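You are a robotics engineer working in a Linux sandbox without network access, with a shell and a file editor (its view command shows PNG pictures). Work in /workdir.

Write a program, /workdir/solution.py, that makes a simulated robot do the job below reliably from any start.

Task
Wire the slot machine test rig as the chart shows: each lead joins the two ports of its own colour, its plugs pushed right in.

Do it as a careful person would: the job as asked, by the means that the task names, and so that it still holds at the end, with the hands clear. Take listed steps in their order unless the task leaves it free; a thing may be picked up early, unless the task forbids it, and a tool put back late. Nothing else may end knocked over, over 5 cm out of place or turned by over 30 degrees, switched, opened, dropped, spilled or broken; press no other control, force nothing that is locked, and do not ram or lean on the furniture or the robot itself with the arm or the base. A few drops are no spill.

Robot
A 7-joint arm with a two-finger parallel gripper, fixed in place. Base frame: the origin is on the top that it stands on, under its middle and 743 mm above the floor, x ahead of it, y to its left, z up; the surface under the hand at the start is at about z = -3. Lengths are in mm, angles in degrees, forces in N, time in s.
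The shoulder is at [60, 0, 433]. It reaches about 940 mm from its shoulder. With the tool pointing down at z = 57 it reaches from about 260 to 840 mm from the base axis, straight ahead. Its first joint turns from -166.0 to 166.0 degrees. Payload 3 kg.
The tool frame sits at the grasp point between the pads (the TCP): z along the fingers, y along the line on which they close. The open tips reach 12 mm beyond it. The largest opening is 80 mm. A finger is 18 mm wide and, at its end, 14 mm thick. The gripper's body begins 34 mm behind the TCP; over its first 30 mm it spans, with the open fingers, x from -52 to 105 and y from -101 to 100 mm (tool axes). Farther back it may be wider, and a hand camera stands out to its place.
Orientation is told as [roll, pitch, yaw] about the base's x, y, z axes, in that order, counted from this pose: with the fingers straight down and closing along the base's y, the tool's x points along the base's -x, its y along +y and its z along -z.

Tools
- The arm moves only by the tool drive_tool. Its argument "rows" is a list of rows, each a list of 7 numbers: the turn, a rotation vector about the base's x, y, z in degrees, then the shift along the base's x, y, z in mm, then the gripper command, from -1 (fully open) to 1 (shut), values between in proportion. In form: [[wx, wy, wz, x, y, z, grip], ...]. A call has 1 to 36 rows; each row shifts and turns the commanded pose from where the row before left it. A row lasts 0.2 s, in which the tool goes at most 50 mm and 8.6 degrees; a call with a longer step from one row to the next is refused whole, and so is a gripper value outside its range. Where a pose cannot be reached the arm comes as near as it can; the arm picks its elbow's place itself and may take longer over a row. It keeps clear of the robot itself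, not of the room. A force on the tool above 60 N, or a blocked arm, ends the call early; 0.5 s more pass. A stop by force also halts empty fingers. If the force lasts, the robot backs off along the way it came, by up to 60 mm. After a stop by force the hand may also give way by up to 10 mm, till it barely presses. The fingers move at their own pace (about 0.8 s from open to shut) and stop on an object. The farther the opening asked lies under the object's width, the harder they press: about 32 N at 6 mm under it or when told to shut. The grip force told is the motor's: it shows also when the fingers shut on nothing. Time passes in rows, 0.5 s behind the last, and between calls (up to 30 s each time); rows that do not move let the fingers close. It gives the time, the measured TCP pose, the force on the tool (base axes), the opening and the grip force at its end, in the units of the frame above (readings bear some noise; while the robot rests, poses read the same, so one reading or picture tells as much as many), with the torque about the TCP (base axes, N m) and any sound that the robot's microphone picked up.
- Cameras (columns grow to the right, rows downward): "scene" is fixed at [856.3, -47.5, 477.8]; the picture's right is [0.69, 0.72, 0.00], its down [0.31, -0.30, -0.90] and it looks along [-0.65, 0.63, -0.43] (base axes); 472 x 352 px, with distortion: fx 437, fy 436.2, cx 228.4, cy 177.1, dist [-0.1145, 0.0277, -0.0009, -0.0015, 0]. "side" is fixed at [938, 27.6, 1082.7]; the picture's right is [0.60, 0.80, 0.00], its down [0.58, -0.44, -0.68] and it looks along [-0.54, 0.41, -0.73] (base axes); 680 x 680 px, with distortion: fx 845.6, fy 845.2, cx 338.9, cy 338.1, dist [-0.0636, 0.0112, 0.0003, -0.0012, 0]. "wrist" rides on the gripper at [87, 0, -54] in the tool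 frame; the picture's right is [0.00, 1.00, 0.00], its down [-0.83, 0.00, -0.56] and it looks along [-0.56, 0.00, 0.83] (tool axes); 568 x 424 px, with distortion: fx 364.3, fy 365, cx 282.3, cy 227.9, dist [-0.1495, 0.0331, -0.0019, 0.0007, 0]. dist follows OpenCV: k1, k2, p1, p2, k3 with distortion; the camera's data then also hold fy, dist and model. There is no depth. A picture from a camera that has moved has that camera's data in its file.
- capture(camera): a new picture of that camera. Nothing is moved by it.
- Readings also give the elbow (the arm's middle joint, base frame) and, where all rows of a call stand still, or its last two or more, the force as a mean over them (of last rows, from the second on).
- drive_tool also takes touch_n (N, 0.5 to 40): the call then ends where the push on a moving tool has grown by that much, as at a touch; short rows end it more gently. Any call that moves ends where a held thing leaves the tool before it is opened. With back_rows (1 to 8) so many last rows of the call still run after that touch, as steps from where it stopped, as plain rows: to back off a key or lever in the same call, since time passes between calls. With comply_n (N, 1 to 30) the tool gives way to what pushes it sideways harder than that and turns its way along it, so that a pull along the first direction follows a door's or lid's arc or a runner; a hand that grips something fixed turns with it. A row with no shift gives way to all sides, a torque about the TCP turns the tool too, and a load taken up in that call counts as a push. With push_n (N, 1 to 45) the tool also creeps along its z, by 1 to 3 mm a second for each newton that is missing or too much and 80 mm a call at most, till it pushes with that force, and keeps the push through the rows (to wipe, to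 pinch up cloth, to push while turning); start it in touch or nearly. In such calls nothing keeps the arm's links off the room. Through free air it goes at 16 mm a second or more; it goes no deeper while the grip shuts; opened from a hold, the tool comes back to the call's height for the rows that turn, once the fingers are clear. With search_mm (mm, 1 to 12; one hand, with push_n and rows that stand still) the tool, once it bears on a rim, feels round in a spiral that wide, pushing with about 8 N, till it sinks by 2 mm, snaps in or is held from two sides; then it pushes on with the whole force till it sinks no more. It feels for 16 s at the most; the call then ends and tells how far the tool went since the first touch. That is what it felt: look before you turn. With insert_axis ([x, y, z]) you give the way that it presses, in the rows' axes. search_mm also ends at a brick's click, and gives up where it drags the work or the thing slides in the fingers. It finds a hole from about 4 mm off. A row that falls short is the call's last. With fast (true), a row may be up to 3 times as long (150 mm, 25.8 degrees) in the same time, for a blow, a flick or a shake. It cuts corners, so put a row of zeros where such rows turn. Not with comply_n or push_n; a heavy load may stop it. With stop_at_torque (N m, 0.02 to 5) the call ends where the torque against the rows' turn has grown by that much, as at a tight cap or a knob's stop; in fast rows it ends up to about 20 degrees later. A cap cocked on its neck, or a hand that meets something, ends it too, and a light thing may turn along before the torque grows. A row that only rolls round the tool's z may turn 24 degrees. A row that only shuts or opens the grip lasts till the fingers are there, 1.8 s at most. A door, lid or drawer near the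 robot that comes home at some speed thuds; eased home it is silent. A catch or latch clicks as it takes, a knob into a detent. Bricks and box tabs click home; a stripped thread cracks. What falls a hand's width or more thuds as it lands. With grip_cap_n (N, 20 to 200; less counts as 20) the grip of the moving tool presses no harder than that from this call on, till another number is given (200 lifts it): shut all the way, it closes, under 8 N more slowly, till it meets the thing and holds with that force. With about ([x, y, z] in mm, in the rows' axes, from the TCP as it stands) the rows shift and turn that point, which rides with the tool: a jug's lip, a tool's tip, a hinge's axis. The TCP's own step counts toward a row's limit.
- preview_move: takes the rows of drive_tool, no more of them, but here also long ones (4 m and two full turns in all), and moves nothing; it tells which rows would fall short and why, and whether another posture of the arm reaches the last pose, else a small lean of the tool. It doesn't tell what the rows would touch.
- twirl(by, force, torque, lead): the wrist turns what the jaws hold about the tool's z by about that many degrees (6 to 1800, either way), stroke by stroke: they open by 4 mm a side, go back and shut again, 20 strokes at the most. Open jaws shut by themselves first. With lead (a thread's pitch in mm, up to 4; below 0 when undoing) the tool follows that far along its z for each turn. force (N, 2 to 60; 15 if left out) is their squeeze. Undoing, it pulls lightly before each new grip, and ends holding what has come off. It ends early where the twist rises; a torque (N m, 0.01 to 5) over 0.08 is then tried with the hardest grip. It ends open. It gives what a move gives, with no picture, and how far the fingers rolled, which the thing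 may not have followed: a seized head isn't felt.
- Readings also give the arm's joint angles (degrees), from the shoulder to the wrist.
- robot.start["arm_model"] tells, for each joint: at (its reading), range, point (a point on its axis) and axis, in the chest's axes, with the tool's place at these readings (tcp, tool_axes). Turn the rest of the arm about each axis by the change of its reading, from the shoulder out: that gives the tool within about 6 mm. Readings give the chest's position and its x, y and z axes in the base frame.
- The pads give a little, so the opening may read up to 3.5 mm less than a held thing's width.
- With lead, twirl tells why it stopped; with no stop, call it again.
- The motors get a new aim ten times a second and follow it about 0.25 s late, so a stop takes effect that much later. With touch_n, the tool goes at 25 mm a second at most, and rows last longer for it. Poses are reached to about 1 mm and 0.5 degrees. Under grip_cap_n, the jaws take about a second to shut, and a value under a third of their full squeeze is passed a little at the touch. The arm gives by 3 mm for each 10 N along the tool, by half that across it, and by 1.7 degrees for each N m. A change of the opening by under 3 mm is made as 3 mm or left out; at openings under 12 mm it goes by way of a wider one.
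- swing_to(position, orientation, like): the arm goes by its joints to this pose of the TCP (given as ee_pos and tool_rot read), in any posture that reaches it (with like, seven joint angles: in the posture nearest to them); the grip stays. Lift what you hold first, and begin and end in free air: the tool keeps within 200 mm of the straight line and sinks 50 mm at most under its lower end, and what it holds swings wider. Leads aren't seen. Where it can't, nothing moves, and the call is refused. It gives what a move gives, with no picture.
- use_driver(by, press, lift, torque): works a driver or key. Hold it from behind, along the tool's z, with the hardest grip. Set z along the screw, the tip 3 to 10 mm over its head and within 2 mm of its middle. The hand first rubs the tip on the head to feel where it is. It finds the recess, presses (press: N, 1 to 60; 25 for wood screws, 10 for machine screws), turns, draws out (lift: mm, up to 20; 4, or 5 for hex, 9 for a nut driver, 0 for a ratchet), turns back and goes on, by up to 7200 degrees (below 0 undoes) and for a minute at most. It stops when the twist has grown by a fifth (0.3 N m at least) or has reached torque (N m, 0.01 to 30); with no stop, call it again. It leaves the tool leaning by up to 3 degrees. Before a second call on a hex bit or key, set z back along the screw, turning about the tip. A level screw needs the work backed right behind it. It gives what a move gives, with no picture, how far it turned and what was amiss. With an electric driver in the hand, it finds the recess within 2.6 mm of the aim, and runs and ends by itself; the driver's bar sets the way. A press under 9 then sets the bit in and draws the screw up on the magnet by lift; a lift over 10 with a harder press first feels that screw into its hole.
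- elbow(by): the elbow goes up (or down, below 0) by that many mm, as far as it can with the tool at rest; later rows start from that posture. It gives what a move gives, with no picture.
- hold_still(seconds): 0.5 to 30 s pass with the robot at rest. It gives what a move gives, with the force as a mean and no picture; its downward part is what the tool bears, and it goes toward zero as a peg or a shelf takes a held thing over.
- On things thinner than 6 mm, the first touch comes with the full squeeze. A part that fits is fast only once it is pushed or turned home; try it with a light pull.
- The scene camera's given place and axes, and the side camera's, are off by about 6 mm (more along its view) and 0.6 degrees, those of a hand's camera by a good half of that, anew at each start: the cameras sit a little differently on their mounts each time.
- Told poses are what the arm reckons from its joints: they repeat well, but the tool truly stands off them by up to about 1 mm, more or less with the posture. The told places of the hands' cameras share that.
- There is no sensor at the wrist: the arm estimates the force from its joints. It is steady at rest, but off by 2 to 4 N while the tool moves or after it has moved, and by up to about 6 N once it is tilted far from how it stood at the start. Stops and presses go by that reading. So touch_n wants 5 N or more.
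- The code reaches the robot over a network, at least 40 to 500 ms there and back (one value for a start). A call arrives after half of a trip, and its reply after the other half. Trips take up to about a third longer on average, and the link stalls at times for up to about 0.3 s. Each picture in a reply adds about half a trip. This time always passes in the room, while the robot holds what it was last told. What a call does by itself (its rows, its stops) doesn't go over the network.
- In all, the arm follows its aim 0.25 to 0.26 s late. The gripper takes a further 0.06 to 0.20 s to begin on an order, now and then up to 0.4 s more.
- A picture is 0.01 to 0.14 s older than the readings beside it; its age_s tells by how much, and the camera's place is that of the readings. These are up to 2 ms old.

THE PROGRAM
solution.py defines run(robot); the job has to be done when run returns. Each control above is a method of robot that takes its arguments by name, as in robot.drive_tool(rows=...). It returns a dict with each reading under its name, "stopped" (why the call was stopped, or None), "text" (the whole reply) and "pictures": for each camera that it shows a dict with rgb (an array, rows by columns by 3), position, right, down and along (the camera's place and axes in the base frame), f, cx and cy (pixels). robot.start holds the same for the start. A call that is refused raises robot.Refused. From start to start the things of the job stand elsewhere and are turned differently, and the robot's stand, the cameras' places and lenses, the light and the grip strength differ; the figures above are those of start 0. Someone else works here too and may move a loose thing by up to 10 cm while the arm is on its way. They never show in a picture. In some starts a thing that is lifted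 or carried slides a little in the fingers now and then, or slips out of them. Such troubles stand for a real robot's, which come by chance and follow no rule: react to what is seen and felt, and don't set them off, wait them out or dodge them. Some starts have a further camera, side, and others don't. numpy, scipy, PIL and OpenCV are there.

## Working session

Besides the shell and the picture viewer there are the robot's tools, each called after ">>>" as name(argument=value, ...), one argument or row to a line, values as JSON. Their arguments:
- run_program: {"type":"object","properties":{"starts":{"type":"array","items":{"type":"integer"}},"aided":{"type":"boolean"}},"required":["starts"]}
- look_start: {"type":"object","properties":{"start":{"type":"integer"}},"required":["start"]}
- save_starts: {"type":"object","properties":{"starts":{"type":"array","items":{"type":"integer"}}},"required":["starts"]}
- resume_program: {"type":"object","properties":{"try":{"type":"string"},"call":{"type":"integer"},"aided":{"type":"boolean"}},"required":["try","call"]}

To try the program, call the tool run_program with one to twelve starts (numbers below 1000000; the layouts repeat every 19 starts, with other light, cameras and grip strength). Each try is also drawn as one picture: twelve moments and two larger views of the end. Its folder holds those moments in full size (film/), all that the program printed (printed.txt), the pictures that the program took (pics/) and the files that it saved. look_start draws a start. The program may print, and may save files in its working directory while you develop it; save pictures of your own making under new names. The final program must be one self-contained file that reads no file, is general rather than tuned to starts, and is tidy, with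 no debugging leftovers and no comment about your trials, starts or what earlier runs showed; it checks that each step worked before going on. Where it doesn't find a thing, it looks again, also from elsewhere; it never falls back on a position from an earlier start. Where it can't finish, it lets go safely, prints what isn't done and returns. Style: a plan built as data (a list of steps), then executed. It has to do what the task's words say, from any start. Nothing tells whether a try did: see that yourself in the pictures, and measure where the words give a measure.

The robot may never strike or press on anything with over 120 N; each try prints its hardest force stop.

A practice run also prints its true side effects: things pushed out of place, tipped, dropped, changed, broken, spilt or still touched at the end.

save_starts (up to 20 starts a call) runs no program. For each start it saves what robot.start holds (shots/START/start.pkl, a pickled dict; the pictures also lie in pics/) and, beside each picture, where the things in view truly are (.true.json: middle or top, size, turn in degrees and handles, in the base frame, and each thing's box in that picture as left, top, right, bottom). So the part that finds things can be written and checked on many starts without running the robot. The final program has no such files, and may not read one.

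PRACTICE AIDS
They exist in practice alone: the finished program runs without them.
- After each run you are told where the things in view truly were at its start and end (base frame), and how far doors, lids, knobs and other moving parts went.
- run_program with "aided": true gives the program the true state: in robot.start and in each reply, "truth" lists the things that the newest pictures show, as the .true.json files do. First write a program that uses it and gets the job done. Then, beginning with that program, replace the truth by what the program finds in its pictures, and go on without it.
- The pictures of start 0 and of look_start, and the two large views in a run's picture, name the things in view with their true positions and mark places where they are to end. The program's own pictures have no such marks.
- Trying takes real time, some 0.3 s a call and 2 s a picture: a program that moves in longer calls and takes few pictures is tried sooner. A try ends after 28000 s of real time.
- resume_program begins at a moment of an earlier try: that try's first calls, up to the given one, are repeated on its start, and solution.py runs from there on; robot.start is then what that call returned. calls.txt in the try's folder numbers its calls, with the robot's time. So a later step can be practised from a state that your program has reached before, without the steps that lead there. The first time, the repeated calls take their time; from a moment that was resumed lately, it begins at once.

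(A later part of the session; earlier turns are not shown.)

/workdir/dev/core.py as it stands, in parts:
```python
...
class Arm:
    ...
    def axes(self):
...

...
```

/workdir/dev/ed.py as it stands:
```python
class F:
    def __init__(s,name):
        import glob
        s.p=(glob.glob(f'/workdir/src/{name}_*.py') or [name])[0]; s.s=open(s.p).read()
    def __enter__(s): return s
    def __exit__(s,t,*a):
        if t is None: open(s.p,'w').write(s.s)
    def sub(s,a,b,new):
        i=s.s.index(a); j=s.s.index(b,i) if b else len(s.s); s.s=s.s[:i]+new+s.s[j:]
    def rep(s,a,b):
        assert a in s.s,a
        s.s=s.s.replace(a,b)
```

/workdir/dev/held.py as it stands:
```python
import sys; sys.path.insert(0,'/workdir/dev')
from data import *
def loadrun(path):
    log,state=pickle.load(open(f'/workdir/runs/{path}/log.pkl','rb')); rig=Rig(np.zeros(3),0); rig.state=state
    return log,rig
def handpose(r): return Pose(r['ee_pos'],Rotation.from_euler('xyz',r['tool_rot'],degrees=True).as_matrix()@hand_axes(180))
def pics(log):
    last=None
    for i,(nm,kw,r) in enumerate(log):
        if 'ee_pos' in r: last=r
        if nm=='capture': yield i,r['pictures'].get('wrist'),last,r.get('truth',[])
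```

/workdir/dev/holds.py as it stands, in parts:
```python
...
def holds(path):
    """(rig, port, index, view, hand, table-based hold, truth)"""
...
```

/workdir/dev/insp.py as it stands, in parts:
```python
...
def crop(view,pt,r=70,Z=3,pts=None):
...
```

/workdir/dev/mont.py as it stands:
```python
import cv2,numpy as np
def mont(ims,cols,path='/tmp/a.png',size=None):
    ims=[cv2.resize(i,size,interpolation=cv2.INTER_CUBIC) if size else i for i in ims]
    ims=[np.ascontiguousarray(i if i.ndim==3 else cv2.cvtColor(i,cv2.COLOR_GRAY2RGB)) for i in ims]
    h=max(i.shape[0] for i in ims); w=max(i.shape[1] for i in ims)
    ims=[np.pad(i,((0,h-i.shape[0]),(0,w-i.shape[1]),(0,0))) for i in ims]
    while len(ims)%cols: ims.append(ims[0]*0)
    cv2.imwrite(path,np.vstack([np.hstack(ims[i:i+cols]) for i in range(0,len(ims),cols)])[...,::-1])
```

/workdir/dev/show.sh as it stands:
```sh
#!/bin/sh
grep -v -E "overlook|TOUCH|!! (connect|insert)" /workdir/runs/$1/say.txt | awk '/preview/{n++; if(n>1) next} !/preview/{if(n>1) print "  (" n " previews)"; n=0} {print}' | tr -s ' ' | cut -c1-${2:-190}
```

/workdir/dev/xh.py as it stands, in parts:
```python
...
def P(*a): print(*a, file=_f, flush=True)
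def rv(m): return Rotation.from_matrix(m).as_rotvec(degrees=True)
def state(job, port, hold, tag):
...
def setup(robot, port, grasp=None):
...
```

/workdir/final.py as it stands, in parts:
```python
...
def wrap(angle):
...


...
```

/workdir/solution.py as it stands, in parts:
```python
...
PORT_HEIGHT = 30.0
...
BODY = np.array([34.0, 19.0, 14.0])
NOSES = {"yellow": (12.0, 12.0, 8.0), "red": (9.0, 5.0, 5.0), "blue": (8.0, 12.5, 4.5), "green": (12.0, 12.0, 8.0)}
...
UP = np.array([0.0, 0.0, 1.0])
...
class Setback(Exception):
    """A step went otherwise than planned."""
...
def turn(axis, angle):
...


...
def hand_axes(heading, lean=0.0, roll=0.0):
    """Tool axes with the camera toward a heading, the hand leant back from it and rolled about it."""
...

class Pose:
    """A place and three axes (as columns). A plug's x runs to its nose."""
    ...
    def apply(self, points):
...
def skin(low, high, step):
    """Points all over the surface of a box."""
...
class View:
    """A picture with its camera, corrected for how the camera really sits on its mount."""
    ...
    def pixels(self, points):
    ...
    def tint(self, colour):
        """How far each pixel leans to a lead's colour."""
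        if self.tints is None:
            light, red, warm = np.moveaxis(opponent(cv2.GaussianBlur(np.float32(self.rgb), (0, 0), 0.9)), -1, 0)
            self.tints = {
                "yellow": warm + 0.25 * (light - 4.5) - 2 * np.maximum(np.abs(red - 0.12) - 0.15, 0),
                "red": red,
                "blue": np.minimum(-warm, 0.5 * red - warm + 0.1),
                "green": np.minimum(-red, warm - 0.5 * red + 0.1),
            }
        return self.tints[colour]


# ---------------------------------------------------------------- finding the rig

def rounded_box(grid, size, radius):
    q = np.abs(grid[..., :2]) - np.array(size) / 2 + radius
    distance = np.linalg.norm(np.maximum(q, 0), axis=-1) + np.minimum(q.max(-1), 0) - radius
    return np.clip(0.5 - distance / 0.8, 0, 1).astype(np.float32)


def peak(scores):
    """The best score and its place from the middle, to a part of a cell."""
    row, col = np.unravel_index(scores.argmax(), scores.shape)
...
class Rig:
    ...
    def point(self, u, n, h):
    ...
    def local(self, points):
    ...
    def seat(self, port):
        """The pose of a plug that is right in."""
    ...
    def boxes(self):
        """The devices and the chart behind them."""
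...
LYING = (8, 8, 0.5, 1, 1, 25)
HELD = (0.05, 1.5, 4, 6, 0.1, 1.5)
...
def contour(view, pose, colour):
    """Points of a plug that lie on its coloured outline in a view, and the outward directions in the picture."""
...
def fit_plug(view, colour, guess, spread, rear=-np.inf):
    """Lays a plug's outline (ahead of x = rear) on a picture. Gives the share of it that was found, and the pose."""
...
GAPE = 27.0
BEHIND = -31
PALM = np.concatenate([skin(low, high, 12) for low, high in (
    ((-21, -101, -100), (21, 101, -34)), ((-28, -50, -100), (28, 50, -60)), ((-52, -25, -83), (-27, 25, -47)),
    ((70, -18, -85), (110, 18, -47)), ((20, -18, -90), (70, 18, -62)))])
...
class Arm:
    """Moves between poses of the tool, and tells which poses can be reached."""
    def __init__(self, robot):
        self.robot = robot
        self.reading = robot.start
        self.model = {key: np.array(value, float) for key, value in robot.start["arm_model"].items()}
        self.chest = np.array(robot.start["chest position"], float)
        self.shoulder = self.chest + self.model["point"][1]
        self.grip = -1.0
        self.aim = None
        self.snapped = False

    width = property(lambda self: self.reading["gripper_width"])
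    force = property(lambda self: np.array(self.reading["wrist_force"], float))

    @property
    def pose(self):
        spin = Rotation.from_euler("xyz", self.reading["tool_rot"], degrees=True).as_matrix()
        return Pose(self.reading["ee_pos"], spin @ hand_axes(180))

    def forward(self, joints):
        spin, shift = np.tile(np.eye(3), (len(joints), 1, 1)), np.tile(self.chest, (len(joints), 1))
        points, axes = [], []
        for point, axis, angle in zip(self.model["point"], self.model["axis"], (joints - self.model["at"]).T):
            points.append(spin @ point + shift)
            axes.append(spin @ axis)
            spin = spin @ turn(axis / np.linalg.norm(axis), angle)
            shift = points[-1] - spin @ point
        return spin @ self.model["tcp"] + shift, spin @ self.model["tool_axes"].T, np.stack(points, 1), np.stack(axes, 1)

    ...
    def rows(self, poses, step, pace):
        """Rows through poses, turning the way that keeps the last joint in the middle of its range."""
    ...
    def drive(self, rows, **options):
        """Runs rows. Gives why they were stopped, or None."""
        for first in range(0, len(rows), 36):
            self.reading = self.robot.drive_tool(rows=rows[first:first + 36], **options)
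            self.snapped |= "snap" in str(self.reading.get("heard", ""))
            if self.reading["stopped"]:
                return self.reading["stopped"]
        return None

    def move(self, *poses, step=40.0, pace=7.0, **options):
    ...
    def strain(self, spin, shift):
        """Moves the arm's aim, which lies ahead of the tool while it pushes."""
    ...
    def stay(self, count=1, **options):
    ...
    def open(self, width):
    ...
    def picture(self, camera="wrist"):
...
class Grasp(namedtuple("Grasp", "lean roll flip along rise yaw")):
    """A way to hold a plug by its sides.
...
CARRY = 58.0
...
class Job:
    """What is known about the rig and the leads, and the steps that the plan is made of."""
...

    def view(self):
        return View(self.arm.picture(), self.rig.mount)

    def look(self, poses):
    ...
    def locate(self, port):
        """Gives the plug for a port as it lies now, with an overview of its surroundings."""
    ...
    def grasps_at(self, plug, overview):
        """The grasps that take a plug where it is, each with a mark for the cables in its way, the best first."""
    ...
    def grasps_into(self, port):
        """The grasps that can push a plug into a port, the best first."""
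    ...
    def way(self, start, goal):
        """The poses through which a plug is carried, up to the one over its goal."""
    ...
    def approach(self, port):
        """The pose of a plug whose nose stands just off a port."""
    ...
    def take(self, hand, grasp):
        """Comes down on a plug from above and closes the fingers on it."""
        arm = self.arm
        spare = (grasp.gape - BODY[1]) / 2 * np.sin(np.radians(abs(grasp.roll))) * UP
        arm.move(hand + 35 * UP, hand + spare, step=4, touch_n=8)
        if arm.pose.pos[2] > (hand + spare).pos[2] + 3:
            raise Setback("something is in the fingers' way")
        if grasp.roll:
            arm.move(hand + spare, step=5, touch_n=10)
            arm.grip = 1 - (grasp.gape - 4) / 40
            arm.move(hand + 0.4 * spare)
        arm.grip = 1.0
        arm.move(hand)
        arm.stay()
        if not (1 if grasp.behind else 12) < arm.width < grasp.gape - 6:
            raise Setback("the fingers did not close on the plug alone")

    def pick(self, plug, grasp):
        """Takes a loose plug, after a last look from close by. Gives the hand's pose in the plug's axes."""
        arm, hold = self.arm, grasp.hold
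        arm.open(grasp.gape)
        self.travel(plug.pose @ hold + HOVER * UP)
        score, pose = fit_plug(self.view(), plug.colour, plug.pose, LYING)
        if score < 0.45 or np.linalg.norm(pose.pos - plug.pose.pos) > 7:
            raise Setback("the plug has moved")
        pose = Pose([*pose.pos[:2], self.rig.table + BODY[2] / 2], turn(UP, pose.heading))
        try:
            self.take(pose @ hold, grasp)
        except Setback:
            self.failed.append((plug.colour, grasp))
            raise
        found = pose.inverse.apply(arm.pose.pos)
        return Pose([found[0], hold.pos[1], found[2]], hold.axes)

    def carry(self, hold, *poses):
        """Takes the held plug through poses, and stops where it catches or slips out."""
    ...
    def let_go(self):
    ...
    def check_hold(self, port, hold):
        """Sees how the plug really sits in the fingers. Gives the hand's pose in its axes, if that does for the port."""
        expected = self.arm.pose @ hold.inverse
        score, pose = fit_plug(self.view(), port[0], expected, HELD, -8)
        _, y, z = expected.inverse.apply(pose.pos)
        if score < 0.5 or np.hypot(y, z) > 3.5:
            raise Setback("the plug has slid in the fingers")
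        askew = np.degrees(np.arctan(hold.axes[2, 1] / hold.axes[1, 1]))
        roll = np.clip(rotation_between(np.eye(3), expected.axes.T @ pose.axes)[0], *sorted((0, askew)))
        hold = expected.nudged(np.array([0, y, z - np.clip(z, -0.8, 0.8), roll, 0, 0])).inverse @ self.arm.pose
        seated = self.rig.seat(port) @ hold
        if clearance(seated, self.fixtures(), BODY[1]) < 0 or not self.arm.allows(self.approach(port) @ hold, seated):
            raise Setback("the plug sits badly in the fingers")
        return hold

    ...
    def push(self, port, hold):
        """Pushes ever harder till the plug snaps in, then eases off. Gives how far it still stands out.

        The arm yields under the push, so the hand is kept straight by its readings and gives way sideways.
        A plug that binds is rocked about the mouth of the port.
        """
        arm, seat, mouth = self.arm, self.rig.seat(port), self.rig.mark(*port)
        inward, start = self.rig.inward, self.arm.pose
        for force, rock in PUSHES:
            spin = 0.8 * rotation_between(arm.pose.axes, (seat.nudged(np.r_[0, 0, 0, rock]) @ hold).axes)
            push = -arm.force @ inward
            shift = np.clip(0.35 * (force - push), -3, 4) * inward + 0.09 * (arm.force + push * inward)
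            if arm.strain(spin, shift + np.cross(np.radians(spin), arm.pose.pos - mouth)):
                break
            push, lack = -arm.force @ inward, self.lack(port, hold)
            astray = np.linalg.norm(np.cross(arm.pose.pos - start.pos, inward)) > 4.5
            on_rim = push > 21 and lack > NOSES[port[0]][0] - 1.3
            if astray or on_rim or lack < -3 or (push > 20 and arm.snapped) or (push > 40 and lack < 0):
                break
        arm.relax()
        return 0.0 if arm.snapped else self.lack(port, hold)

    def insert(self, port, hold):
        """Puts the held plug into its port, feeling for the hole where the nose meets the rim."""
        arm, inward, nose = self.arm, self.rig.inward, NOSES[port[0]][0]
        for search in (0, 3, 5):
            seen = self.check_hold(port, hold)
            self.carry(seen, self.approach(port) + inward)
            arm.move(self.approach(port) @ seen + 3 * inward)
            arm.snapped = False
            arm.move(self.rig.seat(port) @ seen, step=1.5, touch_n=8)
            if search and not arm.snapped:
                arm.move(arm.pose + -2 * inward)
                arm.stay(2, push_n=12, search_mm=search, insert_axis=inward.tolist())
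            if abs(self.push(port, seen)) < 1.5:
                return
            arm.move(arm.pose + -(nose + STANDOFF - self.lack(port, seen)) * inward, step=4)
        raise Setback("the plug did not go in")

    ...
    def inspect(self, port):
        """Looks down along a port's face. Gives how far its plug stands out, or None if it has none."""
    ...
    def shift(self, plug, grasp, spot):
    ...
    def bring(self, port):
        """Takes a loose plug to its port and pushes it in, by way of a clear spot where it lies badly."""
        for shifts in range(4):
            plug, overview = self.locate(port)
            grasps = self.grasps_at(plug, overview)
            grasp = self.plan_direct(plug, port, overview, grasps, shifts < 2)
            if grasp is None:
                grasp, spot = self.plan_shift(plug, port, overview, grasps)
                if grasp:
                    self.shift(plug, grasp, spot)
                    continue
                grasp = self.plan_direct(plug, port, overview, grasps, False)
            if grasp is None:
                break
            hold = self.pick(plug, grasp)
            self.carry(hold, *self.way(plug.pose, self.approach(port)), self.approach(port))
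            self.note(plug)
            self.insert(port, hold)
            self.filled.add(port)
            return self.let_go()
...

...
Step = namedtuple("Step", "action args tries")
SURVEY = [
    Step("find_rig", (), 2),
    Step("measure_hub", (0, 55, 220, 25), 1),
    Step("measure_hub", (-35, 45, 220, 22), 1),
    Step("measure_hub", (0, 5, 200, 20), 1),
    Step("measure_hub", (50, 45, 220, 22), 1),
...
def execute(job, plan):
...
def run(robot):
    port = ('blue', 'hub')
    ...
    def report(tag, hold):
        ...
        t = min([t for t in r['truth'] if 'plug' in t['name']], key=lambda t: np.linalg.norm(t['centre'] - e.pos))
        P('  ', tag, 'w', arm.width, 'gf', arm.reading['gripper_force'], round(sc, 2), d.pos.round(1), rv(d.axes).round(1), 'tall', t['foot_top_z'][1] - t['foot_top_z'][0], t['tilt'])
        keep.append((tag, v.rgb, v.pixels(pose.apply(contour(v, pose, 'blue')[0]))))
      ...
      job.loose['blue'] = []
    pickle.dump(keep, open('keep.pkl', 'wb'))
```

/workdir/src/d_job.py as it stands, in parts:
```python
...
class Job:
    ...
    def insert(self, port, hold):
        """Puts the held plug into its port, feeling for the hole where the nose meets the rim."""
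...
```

```bash
cd /workdir && PYTHONPATH=dev python3 - <<'E'
from ed import F
with F('c') as f:
    f.rep("        self.grip = -1.0\n", "        self.grip = -1.0\n        self.squeeze = FIRM\n")
    f.rep("rows=rows[first:first + 36], **options)", "rows=rows[first:first + 36], grip_cap_n=self.squeeze, **options)")
    f.rep("BEHIND = -31\n", "BEHIND = -31\nLIGHT, FIRM = 20, 200\n")
    f.rep('''    @property
    def behind(self):''', '''    @property
    def squeeze(self):
        """A hard grip of a rolled hand would twist the plug."""
        return LIGHT if abs(self.roll) > 7 else FIRM

    @property
    def behind(self):''')
with F('b') as f:
    f.rep('''        return self.tints[colour]
''', '''        return self.tints[colour]

    def blank(self, colour, boxes):
        """Takes what some boxes hide out of a colour's picture."""
        mask = np.zeros(self.rgb.shape[:2], np.uint8)
        for box in boxes:
            points = box.pose.apply(skin(box.middle - box.half, box.middle + box.half, 5))
            sights = (points - self.eye) @ self.axes.T
            points = points[np.abs(sights[:, :2]).max(1) < 1.2 * sights[:, 2]]
            if len(points) > 2:
                cv2.fillConvexPoly(mask, cv2.convexHull(np.int32(self.pixels(points))), 1)
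        self.tint(colour)[mask > 0] = np.nan
''')
with F('d') as f:
    f.rep('''    def view(self):
        return View(self.arm.picture(), self.rig.mount)
''', '''    def glance(self, colour, guess, *options):
        """Fits a plug in a picture from where the hand is, which may be over a device."""
        view = View(self.arm.picture(), self.rig.mount)
        if self.rig.local(view.eye)[1] > 0 and self.rig.local(guess.pos)[2] < PORT_HEIGHT:
            view.blank(colour, self.rig.boxes()[1:])
        return fit_plug(view, colour, guess, *options)
''')
    f.rep("fit_plug(self.view(), plug.colour, plug.pose, LYING)", "self.glance(plug.colour, plug.pose, LYING)")
    f.rep("fit_plug(self.view(), port[0], expected, HELD, -8)", "self.glance(port[0], expected, HELD, -8)")
    f.rep('''        arm.grip = 1.0
        arm.move(hand)
''', '''        arm.grip, arm.squeeze = 1.0, grasp.squeeze
        arm.move(hand)
''')
    f.rep('''            if arm.strain(spin, shift''', '''            arm.squeeze = max(arm.squeeze, 1.3 * force)
            if arm.strain(spin, shift''')
    f.rep("lack > NOSES[port[0]][0] - 1.3", "lack > NOSES[port[0]][0] - 2")
    f.rep('''            seen = self.check_hold(port, hold)
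            self.carry(seen, self.approach(port) + inward)
''', '''            self.carry(hold, self.approach(port) + (CARRY - PORT_HEIGHT) * UP)
            seen = self.check_hold(port, hold)
            self.carry(seen, self.approach(port))
''')
    f.rep("self.carry(hold, *self.way(plug.pose, self.approach(port)), self.approach(port))", "self.carry(hold, *self.way(plug.pose, self.approach(port))[:-1])")
E
cat > dev/x5.py <<'E'


def run(robot):
    job = Job(robot)
    execute(job, SURVEY[:5] + SURVEY[7:11])
    execute(job, [Step("connect", (("blue", "unit"),), 3)])
E
cat src/[a-e]_*.py dev/x5.py dev/trace.py > solution.py; python3 -m py_compile solution.py
```

```text
(no output)
```

>>> run_program(
  starts=[2,13,0,9],
  aided=true,
)

```text
start 2: the program ran to its end; ended at 178 s after 262 calls; force stops 0; side effects: none; picture: runs/020_start2/film.png
truly, at the start (base frame, mm): red lead middle [341.0, -388.0, 0.0]; red plug middle [557.0, -393.0, 4.0], turned -59.0 degrees; red plug middle [132.0, -312.0, 4.0], turned 47.0 degrees; yellow lead middle [345.0, -333.0, 0.0]; yellow plug middle [396.0, -266.0, 4.0], turned 6.0 degrees; yellow plug middle [288.0, -260.0, 4.0], turned 3.0 degrees; green lead middle [631.0, -358.0, 3.0]; green plug middle [555.0, -306.0, 5.0], turned 14.0 degrees; green plug middle [699.0, -278.0, 4.0], turned -15.0 degrees; blue lead middle [668.0, -348.0, 0.0]; blue plug middle [511.0, -257.0, 4.0], turned 5.0 degrees; blue plug middle [827.0, -253.0, 4.0], turned -8.0 degrees; salami baguette middle [-81.0, -282.0, 20.0], turned 5.0 degrees
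truly, at the end (base frame, mm): red lead middle [341.0, -388.0, 0.0]; red plug middle [557.0, -393.0, 4.0], turned -59.0 degrees; red plug middle [132.0, -312.0, 4.0], turned 47.0 degrees; yellow lead middle [345.0, -333.0, 0.0]; yellow plug middle [396.0, -266.0, 4.0], turned 6.0 degrees; yellow plug middle [288.0, -260.0, 4.0], turned 3.0 degrees; green lead middle [663.0, -327.0, 2.0]; green plug middle [570.0, -298.0, 5.0], turned 36.0 degrees; green plug middle [708.0, -234.0, 4.0], turned 3.0 degrees; blue lead middle [697.0, -362.0, 0.0]; blue plug middle [515.0, -258.0, 4.0], turned 25.0 degrees; blue plug middle [843.0, -296.0, 4.0], turned 3.0 degrees; wiring chart middle [609.0, 97.0, 130.0], turned -12.0 degrees

start 13: the program ran to its end; ended at 122 s after 88 calls; force stops 0; side effects: none; picture: runs/020_start13/film.png
truly, at the start (base frame, mm): red lead middle [449.0, 292.0, -3.0]; red plug middle [308.0, 393.0, 3.0], turned 102.0 degrees; red plug middle [386.0, 137.0, 3.0], turned 122.0 degrees; yellow lead middle [391.0, 298.0, -1.0]; yellow plug middle [316.0, 337.0, 3.0], turned 98.0 degrees; yellow plug middle [326.0, 271.0, 3.0], turned 69.0 degrees; green lead middle [418.0, 543.0, -1.0]; green plug middle [344.0, 528.0, 3.0], turned 43.0 degrees; green plug middle [378.0, 631.0, 3.0], turned 60.0 degrees; blue lead middle [473.0, 513.0, -3.0]; blue plug middle [304.0, 451.0, 3.0], turned 48.0 degrees; blue plug middle [482.0, 688.0, 3.0], turned 48.0 degrees; wiring chart middle [-34.0, 463.0, 128.0], turned 90.0 degrees
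truly, at the end (base frame, mm): red lead middle [449.0, 292.0, -3.0]; red plug middle [308.0, 393.0, 3.0], turned 102.0 degrees; red plug middle [386.0, 137.0, 3.0], turned 122.0 degrees; yellow lead middle [391.0, 298.0, -1.0]; yellow plug middle [316.0, 337.0, 3.0], turned 98.0 degrees; yellow plug middle [326.0, 271.0, 3.0], turned 69.0 degrees; green lead middle [418.0, 544.0, -1.0]; green plug middle [344.0, 528.0, 3.0], turned 43.0 degrees; green plug middle [378.0, 631.0, 3.0], turned 60.0 degrees; blue lead middle [451.0, 585.0, -2.0]; blue plug middle [310.0, 459.0, 3.0], turned 77.0 degrees; blue plug middle [404.0, 737.0, 3.0], turned 82.0 degrees

start 0: the program ran to its end; ended at 130 s after 80 calls; force stops 0; side effects: none; picture: runs/020_start0/film.png
truly, at the start (base frame, mm): red lead middle [324.0, 370.0, -1.0]; red plug middle [188.0, 473.0, 4.0], turned 110.0 degrees; red plug middle [281.0, 183.0, 4.0], turned 131.0 degrees; yellow lead middle [324.0, 388.0, 2.0]; yellow plug middle [265.0, 459.0, 5.0], turned 80.0 degrees; yellow plug middle [255.0, 303.0, 4.0], turned 124.0 degrees; green lead middle [224.0, 620.0, 0.0]; green plug middle [147.0, 573.0, 4.0], turned 83.0 degrees; green plug middle [168.0, 652.0, 4.0], turned 120.0 degrees; blue lead middle [228.0, 687.0, -1.0]; blue plug middle [193.0, 532.0, 4.0], turned 98.0 degrees; blue plug middle [76.0, 817.0, 4.0], turned 75.0 degrees
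truly, at the end (base frame, mm): red lead middle [324.0, 370.0, -1.0]; red plug middle [188.0, 473.0, 4.0], turned 110.0 degrees; red plug middle [281.0, 183.0, 4.0], turned 131.0 degrees; yellow lead middle [324.0, 388.0, 2.0]; yellow plug middle [265.0, 459.0, 5.0], turned 80.0 degrees; yellow plug middle [255.0, 303.0, 4.0], turned 124.0 degrees; green lead middle [224.0, 620.0, 0.0]; green plug middle [147.0, 573.0, 4.0], turned 83.0 degrees; green plug middle [168.0, 652.0, 4.0], turned 120.0 degrees; blue lead middle [215.0, 704.0, 4.0]; blue plug middle [192.0, 534.0, 4.0], turned 110.0 degrees; blue plug middle [63.0, 806.0, 27.0], turned 103.0 degrees; wiring chart middle [-234.0, 546.0, 130.0], turned 105.0 degrees

start 9: the program ran to its end; ended at 217 s after 161 calls; force stops 0; side effects: none; picture: runs/020_start9/film.png
truly, at the start (base frame, mm): red lead middle [190.0, -470.0, -1.0]; red plug middle [348.0, -461.0, 6.0], turned -15.0 degrees; red plug middle [91.0, -299.0, 6.0], turned -7.0 degrees; yellow lead middle [209.0, -426.0, 1.0]; yellow plug middle [278.0, -406.0, 6.0], turned -24.0 degrees; yellow plug middle [221.0, -334.0, 6.0], turned -40.0 degrees; green lead middle [544.0, -493.0, 1.0]; green plug middle [509.0, -429.0, 6.0], turned -2.0 degrees; green plug middle [623.0, -434.0, 6.0], turned -62.0 degrees; blue lead middle [538.0, -529.0, 1.0]; blue plug middle [387.0, -398.0, 6.0], turned 18.0 degrees; blue plug middle [720.0, -488.0, 6.0], turned -27.0 degrees
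truly, at the end (base frame, mm): red lead middle [190.0, -470.0, -1.0]; red plug middle [348.0, -461.0, 6.0], turned -15.0 degrees; red plug middle [91.0, -299.0, 6.0], turned -7.0 degrees; yellow lead middle [209.0, -426.0, 1.0]; yellow plug middle [278.0, -406.0, 6.0], turned -24.0 degrees; yellow plug middle [221.0, -334.0, 6.0], turned -40.0 degrees; green lead middle [544.0, -493.0, 1.0]; green plug middle [509.0, -429.0, 6.0], turned -2.0 degrees; green plug middle [623.0, -434.0, 6.0], turned -62.0 degrees; blue lead middle [580.0, -474.0, 8.0]; blue plug middle [392.0, -400.0, 6.0], turned 33.0 degrees; blue plug middle [753.0, -392.0, 28.0], turned -10.0 degrees
```

```bash
cd /workdir; for s in 2 13 0 9; do echo == $s; dev/show.sh 020_start$s 170 | tail -n +2 | head -50; done
```

```text
== 2
connect [blue unit]
 pick blueP(313.7 -49.4 7.2 h-9) G(0, -21, 0, -9, 0, 0)
 !! check_hold Setback('the plug has slid in the fingers')
recover
connect [blue unit]
 #57 preview row 1, 2, 3, 4, 5, 6, 7, 8 (row 1: the arm is stretched; short by 23.0 mm and 43.0 degrees
 (96 previews)
 = plan_shift [None None]
recover
connect [blue unit]
 #156 preview row 1, 2, 3, 4, 5, 6, 7, 8 (row 1: the arm is stretched; short by 23.0 mm and 43.0 degrees
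 (40 previews)
 = plan_shift [G(0, -22, 0, 2, 0, 0) P(282.3 -120.0 7.0 h0)]
 pick blueP(327.3 -74.4 7.2 h4) G(0, -22, 0, 2, 0, 0)
 lay p(1.8 4.7 14.2) P(282.3 -120.0 7.0 h0)
 #211 preview row 1, 2, 3, 4, 5, 6, 7, 8 (row 1: the arm is stretched; short by 23.0 mm and 39.0 degrees
 (8 previews)
 = plan_shift [G(0, -21, 0, -4, 0, 0) P(283.6 -120.0 7.0 h0)]
 pick blueP(298.6 -115.4 7.2 h11) G(0, -21, 0, -4, 0, 0)
 lay p(-4.5 4.4 13.7) P(283.6 -120.0 7.0 h0)
 pick blueP(296.6 -119.4 7.2 h12) G(0, -22, 0, -9, 0, 0)
 hold #244 [-0. 0.2 0. ] [-2.4 0. 0. ] w 19.8
 push 6:7.9 9:6.7 13:4.1 16:2.4 17:-1.2 18:-4.6 = -4.70
 !! check_hold Setback('the plug has slid in the fingers')
recover
cpu 9
== 13
connect [blue unit]
 = plan_shift [G(0, -12, 0, -4, 0, 0) P(279.7 -150.0 7.0 h0)]
 pick blueP(279.7 -166.1 6.9 h-34) G(0, -12, 0, -4, 0, 0)
 lay p(-4.3 2.4 9.8) P(279.7 -150.0 7.0 h0)
 #44 t49 [ 274. -168.5 42.9] F [ 1. -1. 0.] w 8.4 {'grip_cap_n': 20, 'touch_n': 14} in row 6: the held thing left the tool; the commanded pose is now t 
 !! lay Setback('the plug caught on something or slipped out')
recover
connect [blue unit]
 pick blueP(278.8 -162.2 7.0 h-28) G(0, -19, 0, -9, 0, 0)
 !! check_hold Setback('the plug has slid in the fingers')
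recover
connect [blue unit]
 pick blueP(313.0 -80.1 6.9 h1) G(0, -19, 0, -9, 0, 0)
 #84 preview row 1, 2 (row 1: the arm is stretched; short by 21.0 mm and 12.0 degrees; no clear posture
 !! check_hold Setback('the plug sits badly in the fingers')
recover
cpu 7
== 0
connect [blue unit]
 = plan_shift [G(0, -16, 0, -4, 0, 24) P(294.6 -105.0 7.0 h0)]
 pick blueP(354.6 -31.9 7.2 h-28) G(0, -16, 0, -4, 0, 24)
 lay p(-4.0 3.3 11.9) P(294.6 -105.0 7.0 h0)
 pick blueP(294.7 -103.5 7.0 h21) G(6, -12, 0, -4, 0, 0)
 hold #62 [-0. 0.7 0. ] [-1.5 -0. 0. ] w 19.6
 push 5:7.8 9:5.8 16:4.7 24:4.6 25:4.5 27:4.1 33:3.7 23:-2.3 snap = 0.00
 inspect #80 -1.10
cpu 6
== 9
connect [blue unit]
 = plan_shift [G(6, -19, 0, -4, 0, 0) P(288.1 -105.0 7.0 h0)]
 pick blueP(333.1 -118.2 7.2 h-16) G(6, -19, 0, -4, 0, 0)
 lay p(-4.9 4.2 13.9) P(288.1 -105.0 7.0 h0)
 pick blueP(287.3 -105.3 6.9 h3) G(0, -9, 0, -9, 0, 0)
 hold #61 [0. 0.6 0. ] [-0.1 -0. 0. ] w 19.5
 push 7:5.6 12:5.2 19:5.2 24:5.2 26:5.2 28:5.2 33:5.1 37:5.1 41:5.1 44:5.0 46:5.0 50:5.0 48:5.0 49:4.9 50:4.8 49:4.9 49:4.8 49:4.5 49:4.4 50:4.0 52:4.0 47:3.5 48:3.1 47:2
 hold #98 [0. 1.6 0.7] [ 0. -0. 0.] w 18.3
 #104 t149 [343.1 -29. 41.4] F [ 1. -6. 0.] w 18.2 {'grip_cap_n': 65.0, 'push_n': 12, 'search_mm': 3} in row 2: it sank and bears again, or is held from two sides; the c 
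 push 9:3.3 13:2.8 18:3.0 22:2.8 27:2.8 29:2.8 33:2.8 38:2.8 40:2.8 45:2.8 45:2.8 48:2.4 50:2.3 48:2.5 50:2.5 50:2.4 50:2.3 50:2.3 50:2.3 52:1.7 51:1.6 46:1.1 46:0.9 46:-
 inspect #134 5.16
 press_home [blue unit] 5.16
 push 8:5.7 13:5.5 17:5.5 25:5.4 27:5.3 29:5.3 34:5.1 37:5.0 40:4.9 44:4.8 46:4.6 45:4.1 48:4.0 39:-1.1 snap = 0.00
 inspect #161 -0.01
cpu 6
```

```bash
cd /workdir && cat dev/insp.py | head -20; cat dev/data.py; grep -v preview runs/020_start2/say.txt | cut -c1-200 | tail -n +5; grep -E "push" runs/020_start9/say.txt; cat > dev/hp.py <<'E'
import sys; sys.path.insert(0,'/workdir/dev')
from holds import *
ims=[]
for path in sys.argv[1:]:
    for rig,i,v,hand,t in holds(path):
        print(path,i,rig.local(hand.pos).round(1), t and (rig.local(t[1]).round(1), round(wrap(t[2]-rig.heading)), t[3]['tilt'], t[3]['foot_top_z']))
        ims.append(crop(v,hand.pos,130,1.5,None))
mont(ims[:12],4)
E

```

```text
import sys,re; sys.path.insert(0,'/workdir/dev')
from held import *; from mont import mont
def inspections(path):
    log,rig=loadrun(path); port=None
    for l in open(f'/workdir/runs/{path}/say.txt'):
        m=re.match(r'connect \[(\w+) (\w+)\]',l)
        if m: port=(m[1],m[2])
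        m=re.search(r'inspect #(\d+) (\S+)',l)
        if m: yield rig,port,int(m[1]),m[2],log[int(m[1])][2]
def crop(view,pt,r=70,Z=3,pts=None):
    c=view.pixels(pt).round().astype(int)
    im=cv2.resize(cv2.getRectSubPix(view.rgb,(2*r+1,2*r+1),(float(c[0]),float(c[1]))),None,fx=Z,fy=Z,interpolation=cv2.INTER_CUBIC)
    if pts is not None:
        for p in view.pixels(pts): cv2.circle(im,tuple(((p-c+r+0.5)*Z).astype(int).tolist()),1,(255,255,255),-1)
    return im
if __name__=='__main__':
    ims=[]
    for path,ids in (('017_start9',(174,285,126)),('017_start13',(130,353,238)),('017_start2',(256,313,336))):
        for rig,port,i,res,r in inspections(path):
            if i in ids:
import pickle,sys,numpy as np,glob
sys.path.insert(0,'/workdir/dev')
for _f in sorted(glob.glob('/workdir/src/[a-e]_*.py')): exec(compile(open(_f).read(),_f,'exec'))
from mont import mont
np.set_printoptions(precision=2,suppress=True,linewidth=170)
def tplug(t):
    c=t['name'].split()[0]; h=t['yaw']+90
    return c,np.array(t['centre'])+flat(h)*((13-NOSES[c][0])/2-1.1),h,t
def load(s):
    log=pickle.load(open(f'/workdir/runs/008_start{s}/log.pkl','rb'))
    rig=Rig(np.zeros(3),0); rig.state=pickle.load(open(f'/workdir/runs/008_start{s}/state.pkl','rb'))
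    caps=[]; last=None; T={}
    for nm,k,r in log:
        if 'ee_pos' in r: last=r
        for t in r.get('truth',[]):
            if 'plug' in t['name']: T[tuple(t['centre'])]=t
        if nm=='capture': caps.append((r['pictures']['wrist'],last))
    return rig,caps,[tplug(t) for t in sorted(T.values(),key=lambda t:np.hypot(t['centre'][0]-60,t['centre'][1]))]
S=[1,2,3,4,6,7,8,14,17,18]
    overlook #34 blueP(313.7 -49.4 7.2 h-9) greenP(184.1 -77.5 6.6 h-14)
  pick blueP(313.7 -49.4 7.2 h-9) G(0, -21, 0, -9, 0, 0)
      !! check_hold Setback('the plug has slid in the fingers')
    !! insert Setback('the plug has slid in the fingers')
  !! connect Setback('the plug has slid in the fingers')
recover
  #48 t61 [310.  -89.9  25.4] F [-0.  1.  2.] w 18.2 {'grip_cap_n': 20, 'touch_n': 8} TOUCH 
connect [blue unit]
    overlook #53 blueP(327.8 -74.4 7.1 h4) greenP(192.1 -41.9 6.9 h2)
    overlook #56 blueP(327.6 -74.4 7.2 h4) greenP(191.9 -41.7 6.7 h2)
  = plan_shift [None None]
  !! connect Setback('the plug cannot be taken where it lies')
recover
connect [blue unit]
    overlook #155 blueP(327.3 -74.4 7.2 h4) greenP(191.8 -41.9 6.7 h2)
  = plan_shift [G(0, -22, 0, 2, 0, 0) P(282.3 -120.0 7.0 h0)]
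  pick blueP(327.3 -74.4 7.2 h4) G(0, -22, 0, 2, 0, 0)
  lay p(1.8 4.7 14.2) P(282.3 -120.0 7.0 h0)
    overlook #210 blueP(298.6 -115.4 7.2 h11) greenP(190.6 -42.7 7.0 h-2)
  = plan_shift [G(0, -21, 0, -4, 0, 0) P(283.6 -120.0 7.0 h0)]
  pick blueP(298.6 -115.4 7.2 h11) G(0, -21, 0, -4, 0, 0)
  lay p(-4.5 4.4 13.7) P(283.6 -120.0 7.0 h0)
    overlook #233 blueP(296.6 -119.4 7.2 h12) greenP(190.3 -43.1 7.0 h-2)
  pick blueP(296.6 -119.4 7.2 h12) G(0, -22, 0, -9, 0, 0)
    hold #244 [-0.   0.2  0. ] [-2.4  0.   0. ] w 19.8
    #248 t157 [340.7 -36.1  44.5] F [-0.  0.  1.] w 18.2 {'grip_cap_n': 20, 'touch_n': 8} TOUCH 
    push 6:7.9 9:6.7 13:4.1 16:2.4 17:-1.2 18:-4.6 = -4.70
      !! check_hold Setback('the plug has slid in the fingers')
    !! insert Setback('the plug has slid in the fingers')
  !! connect Setback('the plug has slid in the fingers')
recover
  #260 t174 [311.4 -90.4  26.3] F [2. 3. 1.] w 17.8 {'grip_cap_n': 41.6, 'touch_n': 8} TOUCH 
cpu 9
    push 7:5.6 12:5.2 19:5.2 24:5.2 26:5.2 28:5.2 33:5.1 37:5.1 41:5.1 44:5.0 46:5.0 50:5.0 48:5.0 49:4.9 50:4.8 49:4.9 49:4.8 49:4.5 49:4.4 50:4.0 52:4.0 47:3.5 48:3.1 47:2.7 49:2.7 49:2.3 51:2.2 50:2.6 50:2.6 = 2.61
    #104 t149 [343.1 -29.   41.4] F [ 1. -6.  0.] w 18.2 {'grip_cap_n': 65.0, 'push_n': 12, 'search_mm': 3} in row 2: it sank and bears again, or is held from two sides; the c {'the tool went since the first touch': [-1.0, 1.8, 2.9]}
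    push 9:3.3 13:2.8 18:3.0 22:2.8 27:2.8 29:2.8 33:2.8 38:2.8 40:2.8 45:2.8 45:2.8 48:2.4 50:2.3 48:2.5 50:2.5 50:2.4 50:2.3 50:2.3 50:2.3 52:1.7 51:1.6 46:1.1 46:0.9 46:-0.9 = -1.18
    push 8:5.7 13:5.5 17:5.5 25:5.4 27:5.3 29:5.3 34:5.1 37:5.0 40:4.9 44:4.8 46:4.6 45:4.1 48:4.0 39:-1.1 snap = 0.00
```

```bash
cd /workdir && python3 dev/hp.py 020_start2 020_start13 020_start9
```

```text
020_start2 46 [340.2 -40.7  71.4] (array([345.6, -30.2,  55.8]), 0, 90, [43.0, 62.0])
020_start2 244 [339.9 -41.4  71.6] (array([344.6, -32.2,  57.8]), 1, 90, [48.0, 63.0])
020_start2 258 [341.  -42.   71.7] (array([346.6, -45.2,  55.8]), 0, 85, [41.0, 66.0])
020_start13 62 [339.5 -37.2  69.6] (array([343.8, -27.7,  57.3]), 0, 90, [46.0, 60.0])
020_start13 83 [340.5 -38.1  71.1] (array([345.2, -29.5,  58.3]), 0, 90, [46.0, 61.0])
020_start9 61 [344.  -38.9  66.6] (array([345.1, -31. ,  57. ]), 0, 90, [49.0, 63.0])
020_start9 98 [343.5 -39.4  67.5] (array([343.9, -35.3,  55. ]), 0, 90, [46.0, 62.0])
```

View /tmp/a.png

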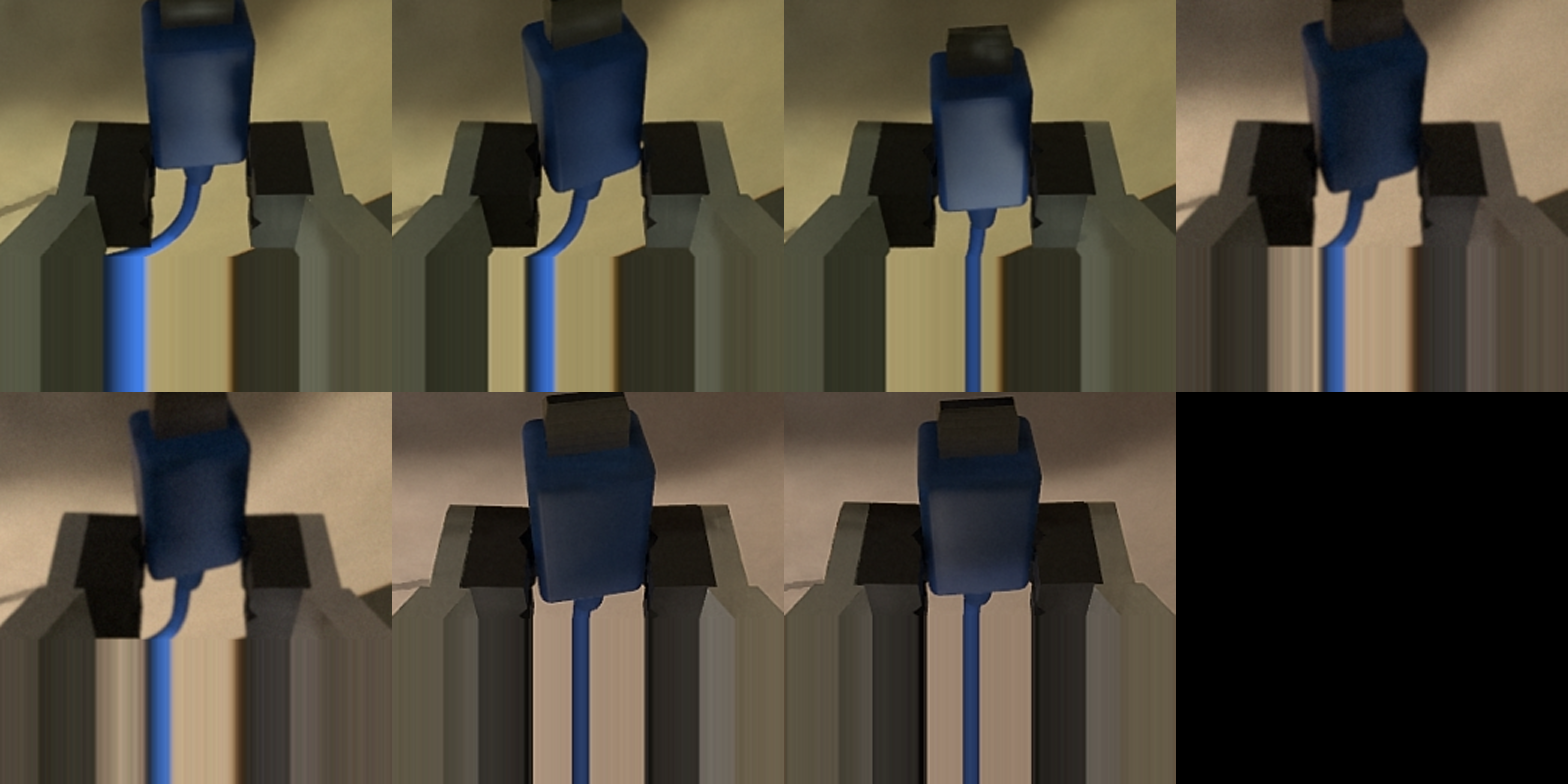

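```bash
cd /workdir && python3 - <<'E'
import sys; sys.path.insert(0,'dev')
from held import *
log,rig=loadrun('020_start2')
print(log[0][2]['arm_model']['range'])
for i in list(range(30,58))+[155,156,197,198,199]:
    nm,kw,r=log[i]
    if nm=='preview_move': print(i,nm,np.round(kw['rows'][0]),r['text'][:300])
    elif 'ee_pos' in r: print(i,nm,rig.local(r['ee_pos']).round(),r['tool_rot'],r['joint angles'])
log,rig=loadrun('020_start13')
for i in range(80,86):
    nm,kw,r=log[i]
    if nm=='preview_move': print(i,nm,np.round(kw['rows'],1),r['text'][:300])
    elif 'ee_pos' in r: print(i,nm,rig.local(r['ee_pos']).round(),r['tool_rot'],r['joint angles'])
E
```

```text
[[-164.0, 164.0], [-99.0, 99.0], [-164.0, 164.0], [6.0, 174.0], [-164.0, 164.0], [-33.0, 179.0], [-209.0, 119.0]]
30 drive_tool [   0. -148.  239.] [0.0, 29.9, -90.2] [-64.3, 32.5, 22.9, 104.8, 10.5, 65.9, 41.7]
32 preview_move [  0. -10.   0. 129.  26. -41.  -1.] every row is in reach
33 drive_tool [259. -98. 157.] [22.7, 27.9, -78.9] [-45.3, 68.4, 27.0, 60.6, 12.4, 56.3, 43.3]
35 preview_move [-28.   1. -19.  49.  40. -72.  -1.] every row is in reach
36 drive_tool [260. -97. 157.] [22.7, 27.9, -78.9] [-45.2, 68.4, 27.0, 60.6, 12.4, 56.2, 43.3]
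37 drive_tool [308. -57.  85.] [21.0, 0.2, -98.3] [-21.1, 69.8, 3.0, 66.4, 4.3, 23.4, 74.2]
39 drive_tool [307. -59.  22.] [20.9, 0.2, -98.3] [-20.8, 80.9, 2.8, 55.2, 4.6, 23.5, 73.5]
40 drive_tool [308. -59.  22.] [20.7, -0.3, -97.8] [-20.7, 81.0, 2.6, 55.0, 4.3, 23.9, 73.4]
41 drive_tool [308. -59.  21.] [21.3, -0.2, -98.3] [-20.6, 81.2, 2.6, 54.9, 4.5, 23.1, 73.7]
42 drive_tool [309. -59.  21.] [21.1, 0.4, -98.2] [-21.0, 81.5, 3.2, 54.3, 4.7, 23.8, 73.2]
43 drive_tool [309. -59.  21.] [21.1, 0.4, -98.2] [-21.0, 81.5, 3.2, 54.3, 4.7, 23.8, 73.2]
44 drive_tool [307. -63.  70.] [20.8, 0.0, -98.2] [-21.1, 72.4, 2.5, 63.7, 5.1, 23.6, 73.1]
45 drive_tool [340. -41.  71.] [21.0, 0.1, -90.3] [-20.3, 80.2, 5.2, 48.2, 3.8, 31.9, 67.1]
47 drive_tool [310. -90.  72.] [21.0, 0.1, -90.3] [-26.5, 76.1, 8.1, 56.3, 2.2, 28.8, 62.7]
48 drive_tool [310. -90.  25.] [21.0, 0.1, -90.3] [-25.6, 85.8, 7.9, 45.0, 2.5, 30.3, 62.0]
49 drive_tool [310. -90.  25.] [21.0, 0.1, -90.3] [-25.6, 85.8, 7.9, 45.0, 2.5, 30.3, 62.0]
50 drive_tool [311. -90.  86.] [21.0, 0.1, -90.3] [-26.3, 73.8, 7.6, 58.3, 3.1, 29.0, 62.4]
51 preview_move [ 28.   1.  11. -48. -58. 139.   0.] every row is in reach
52 drive_tool [ 262. -149.  226.] [23.1, 27.8, -78.5] [-44.1, 70.1, 24.0, 45.0, 13.9, 69.8, 44.2]
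54 preview_move [  0.   0.  -0.  11.  26. -68.   0.] every row is in reach
55 drive_tool [ 273. -121.  157.] [22.8, 28.1, -78.6] [-41.0, 76.6, 23.4, 42.7, 14.1, 65.4, 43.4]
57 preview_move [ -8.   7.  46.  12.  11. -18.   0.] would fall short: row 1, 2, 3, 4, 5, 6, 7, 8 (row 1: the arm is stretched; short by 23.0 mm and 43.0 degrees; another posture of the arm reaches the last pose)
156 preview_move [ -8.   7.  46.  13.  11. -18.   0.] would fall short: row 1, 2, 3, 4, 5, 6, 7, 8 (row 1: the arm is stretched; short by 23.0 mm and 43.0 degrees; another posture of the arm reaches the last pose)
197 drive_tool [322. -73.  85.] [22.0, 0.0, -86.3] [-24.9, 75.3, 7.8, 55.8, 5.1, 29.5, 58.1]
199 drive_tool [323. -73.  22.] [21.9, 0.0, -85.8] [-23.5, 91.2, 7.7, 35.4, 5.0, 34.3, 57.2]
80 drive_tool [309. -90.  20.] [19.2, 0.0, -8.7] [73.4, 86.2, -18.1, 46.3, 38.4, 33.4, 54.1]
81 drive_tool [308. -90.  70.] [19.1, -0.2, -8.7] [75.3, 76.3, -18.1, 57.5, 38.6, 32.9, 52.2]
82 drive_tool [341. -38.  71.] [18.7, 0.2, -9.9] [78.0, 82.6, -20.3, 45.5, 35.3, 37.8, 63.0]
84 preview_move [[-15.8   2.5   0.2   0.8   4.2 -27.5   1. ]
 [  0.    0.    0.  -13.8   2.4   0.    1. ]] would fall short: row 1, 2 (row 1: the arm is stretched; short by 21.0 mm and 12.0 degrees; no clear posture reaches the last pose from here)
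85 drive_tool [310. -90.  71.] [18.8, 0.2, -9.8] [76.2, 77.2, -20.2, 56.2, 40.5, 34.4, 53.3]
```

```bash
cd /workdir && PYTHONPATH=dev python3 - <<'E'
from ed import F
with F('c') as f:
    f.rep("BEHIND = -31\n", "BEHIND = -26\n")
    f.sub("class Grasp(", None, '''class Grasp(namedtuple("Grasp", "lean roll flip along rise yaw")):
    """A way to hold a plug by its sides, or by its round strain relief, which lets the hand roll for reach.

    The hand leans back over the cable, rolls about the plug and, flipped, has its camera at the rear.
    The TCP lies `along` ahead of the body's middle, and the fingers end `rise` higher than they could.
    Where room is short, the hand comes down askew by `yaw`.
    """

    behind = property(lambda self: self.along == BEHIND)
    span = property(lambda self: RELIEF if self.behind else BODY[1])
    gape = property(lambda self: self.span + 8 + 0.45 * abs(self.yaw))
    squeeze = property(lambda self: LIGHT if abs(self.roll) > 7 and not self.behind else FIRM)

    @property
    @functools.cache
    def hold(self):
        """The hand's pose in the plug's axes."""
        lean, roll = np.radians([abs(self.lean), abs(self.roll)])
        reach = 12 * np.cos(lean) + 9 * np.sin(lean)
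        tip = 14 * np.sin(roll) + max(0.0, 1.2 - abs(self.roll) / 12) + self.rise
        half = self.span / 2 + 1.5 * np.sin(roll) * (not self.behind)
        height = tip + half * np.sin(roll) + reach * np.cos(roll) - BODY[2] / 2
        side = -height * np.tan(roll) if self.behind else half * np.cos(roll) - reach * np.sin(roll) - BODY[1] / 2
        axes = hand_axes(self.yaw, self.lean, self.roll) @ turn(UP, 180 * self.flip)
        return Pose([self.along, np.sign(self.roll) * side, height], axes)

    @property
    def landing(self):
        """Where the open fingers come down."""
        return self.hold + [-3 * self.behind, 0, (self.gape - self.span) / 2 * np.sin(np.radians(abs(self.roll)))]

    @property
    def firm(self):
        """Whether it keeps the plug level and bears the push into a port."""
        return self.behind or (not self.yaw and -10 <= self.along <= 4 and abs(self.roll) <= 3)

    @property
    def cost(self):
        lean = abs(self.lean - 22) / 12 if not self.roll else 1.5 + abs(self.lean) / 6
        along = 2 if self.behind else abs(self.along + 4) / 4
        return lean + along + abs(self.roll) / 2.5 + 5 * self.flip + 0.4 * self.rise + abs(self.yaw) / 3


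def all_grasps():
    def both(*angles):
        return [0] + [side * angle for angle in angles for side in (1, -1)]

    square = itertools.product((-12, 0, 6, 14, 22, 30, 38), both(3, 6, 9, 12, 15, 18, 21), (0, 1), (-4, -9, 2, 9, -14, -19), (0, 4.5), [0])
    askew = itertools.product((0, 14, 30), both(6, 12, 16), [0], (-4, -12), (0, 4.5), both(12, 24)[1:])
    behind = itertools.product([0], both(3, 6, 9, 12, 14, 16, 18, 19, 20, 21, 22), [0], [BEHIND], [0], [0])
    grasps = [grasp for grasp in itertools.starmap(Grasp, [*square, *askew, *behind]) if not grasp.rise or abs(grasp.roll) < 8]
    return sorted(grasps, key=lambda grasp: grasp.cost)


GRASPS = all_grasps()
''')
with F('a') as f:
    f.rep("NOSES =", "RELIEF = 8.4\nNOSES =")
with F('d') as f:
    f.sub("    def take(", "    def pick(", '''    def take(self, pose, grasp):
        """Comes down on a plug from above and closes the fingers on it."""
        arm, landing = self.arm, pose @ grasp.landing
        arm.move(landing + 35 * UP, landing, step=4, touch_n=8)
        if arm.pose.pos[2] > landing.pos[2] + 3:
            raise Setback("something is in the fingers' way")
        if grasp.roll or grasp.behind:
            arm.move(landing, step=5, touch_n=10)
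            arm.grip = 1 - (grasp.gape - 4) / 40
            arm.move(pose @ grasp.hold + 0.5 * (landing.pos[2] - (pose @ grasp.hold).pos[2]) * UP)
        arm.grip, arm.squeeze = 1.0, grasp.squeeze
        arm.move(pose @ grasp.hold)
        arm.stay()
        if not 0.6 * grasp.span < arm.width < grasp.gape - 6:
            raise Setback("the fingers did not close on the plug alone")

''')
    f.rep("self.take(pose @ hold, grasp)", "self.take(pose, grasp)")
    f.rep("            arm.squeeze = max(arm.squeeze, 1.3 * force)\n", "")
E
cat > dev/x6.py <<'E'
import pickle
def run(robot):
    port = ('blue', 'unit')
    job = setup(robot, port); arm = job.arm; rig = job.rig; n = rig.inward; keep = []
    def report(tag, hold):
        r = robot.capture(camera='wrist'); v = View(r['pictures']['wrist'], rig.mount); e = arm.pose @ hold.inverse
        sc, pose = fit_plug(v, 'blue', e, (0.3, 2, 3, 5, 3, 3)); d = e.inverse @ pose
        t = min([t for t in r['truth'] if 'plug' in t['name']], key=lambda t: np.linalg.norm(t['centre'] - e.pos))
        P('  ', tag, 'w', arm.width, 'gf', arm.reading['gripper_force'], round(sc, 2), d.pos.round(1), rv(d.axes).round(1), 'tall', t['foot_top_z'][1] - t['foot_top_z'][0], t['tilt'], round(wrap(t['yaw']+90-e.heading)))
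        keep.append((tag, v.rgb, v.pixels(pose.apply(contour(v, pose, 'blue')[0]))))
    try:
        g = job.grasps_into(port)[0]; P(g)
        plug, ov = job.locate(port); grasps = job.grasps_at(plug, ov)
        if g not in grasps:
            g2 = list(grasps)[0]; P('shift', g2)
            job.shift(plug, g2, Pose(rig.point(265, -110, 7), turn(UP, rig.heading))); plug, ov = job.locate(port)
        hold = job.pick(plug, g); P('z err', round(hold.pos[2] - g.hold.pos[2], 1), 'F', arm.force)
        report('table', hold)
        job.carry(hold, *job.way(plug.pose, job.approach(port))); report('up', hold)
        job.carry(hold, job.approach(port)); S = rig.seat(port)
        arm.move(job.approach(port) @ hold + 3 * n); state(job, port, hold, 'near')
        arm.snapped = False
        arm.move(S @ hold, step=1.5, touch_n=8); state(job, port, hold, 'touch')
        def strain(a, b):
            r = Arm.strain(arm, a, b); state(job, port, hold, 'w%.1f' % arm.width); return r
        arm.strain = strain
        job.push(port, hold); state(job, port, hold, 'relax')
        job.let_go(); P('inspect', job.inspect(port))
    except Setback as e: P(e, arm.width)
    pickle.dump(keep, open('keep.pkl', 'wb'))
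E
cat src/[a-e]_*.py dev/xh.py dev/x6.py > solution.py; python3 -m py_compile solution.py
```

```text
(no output)
```

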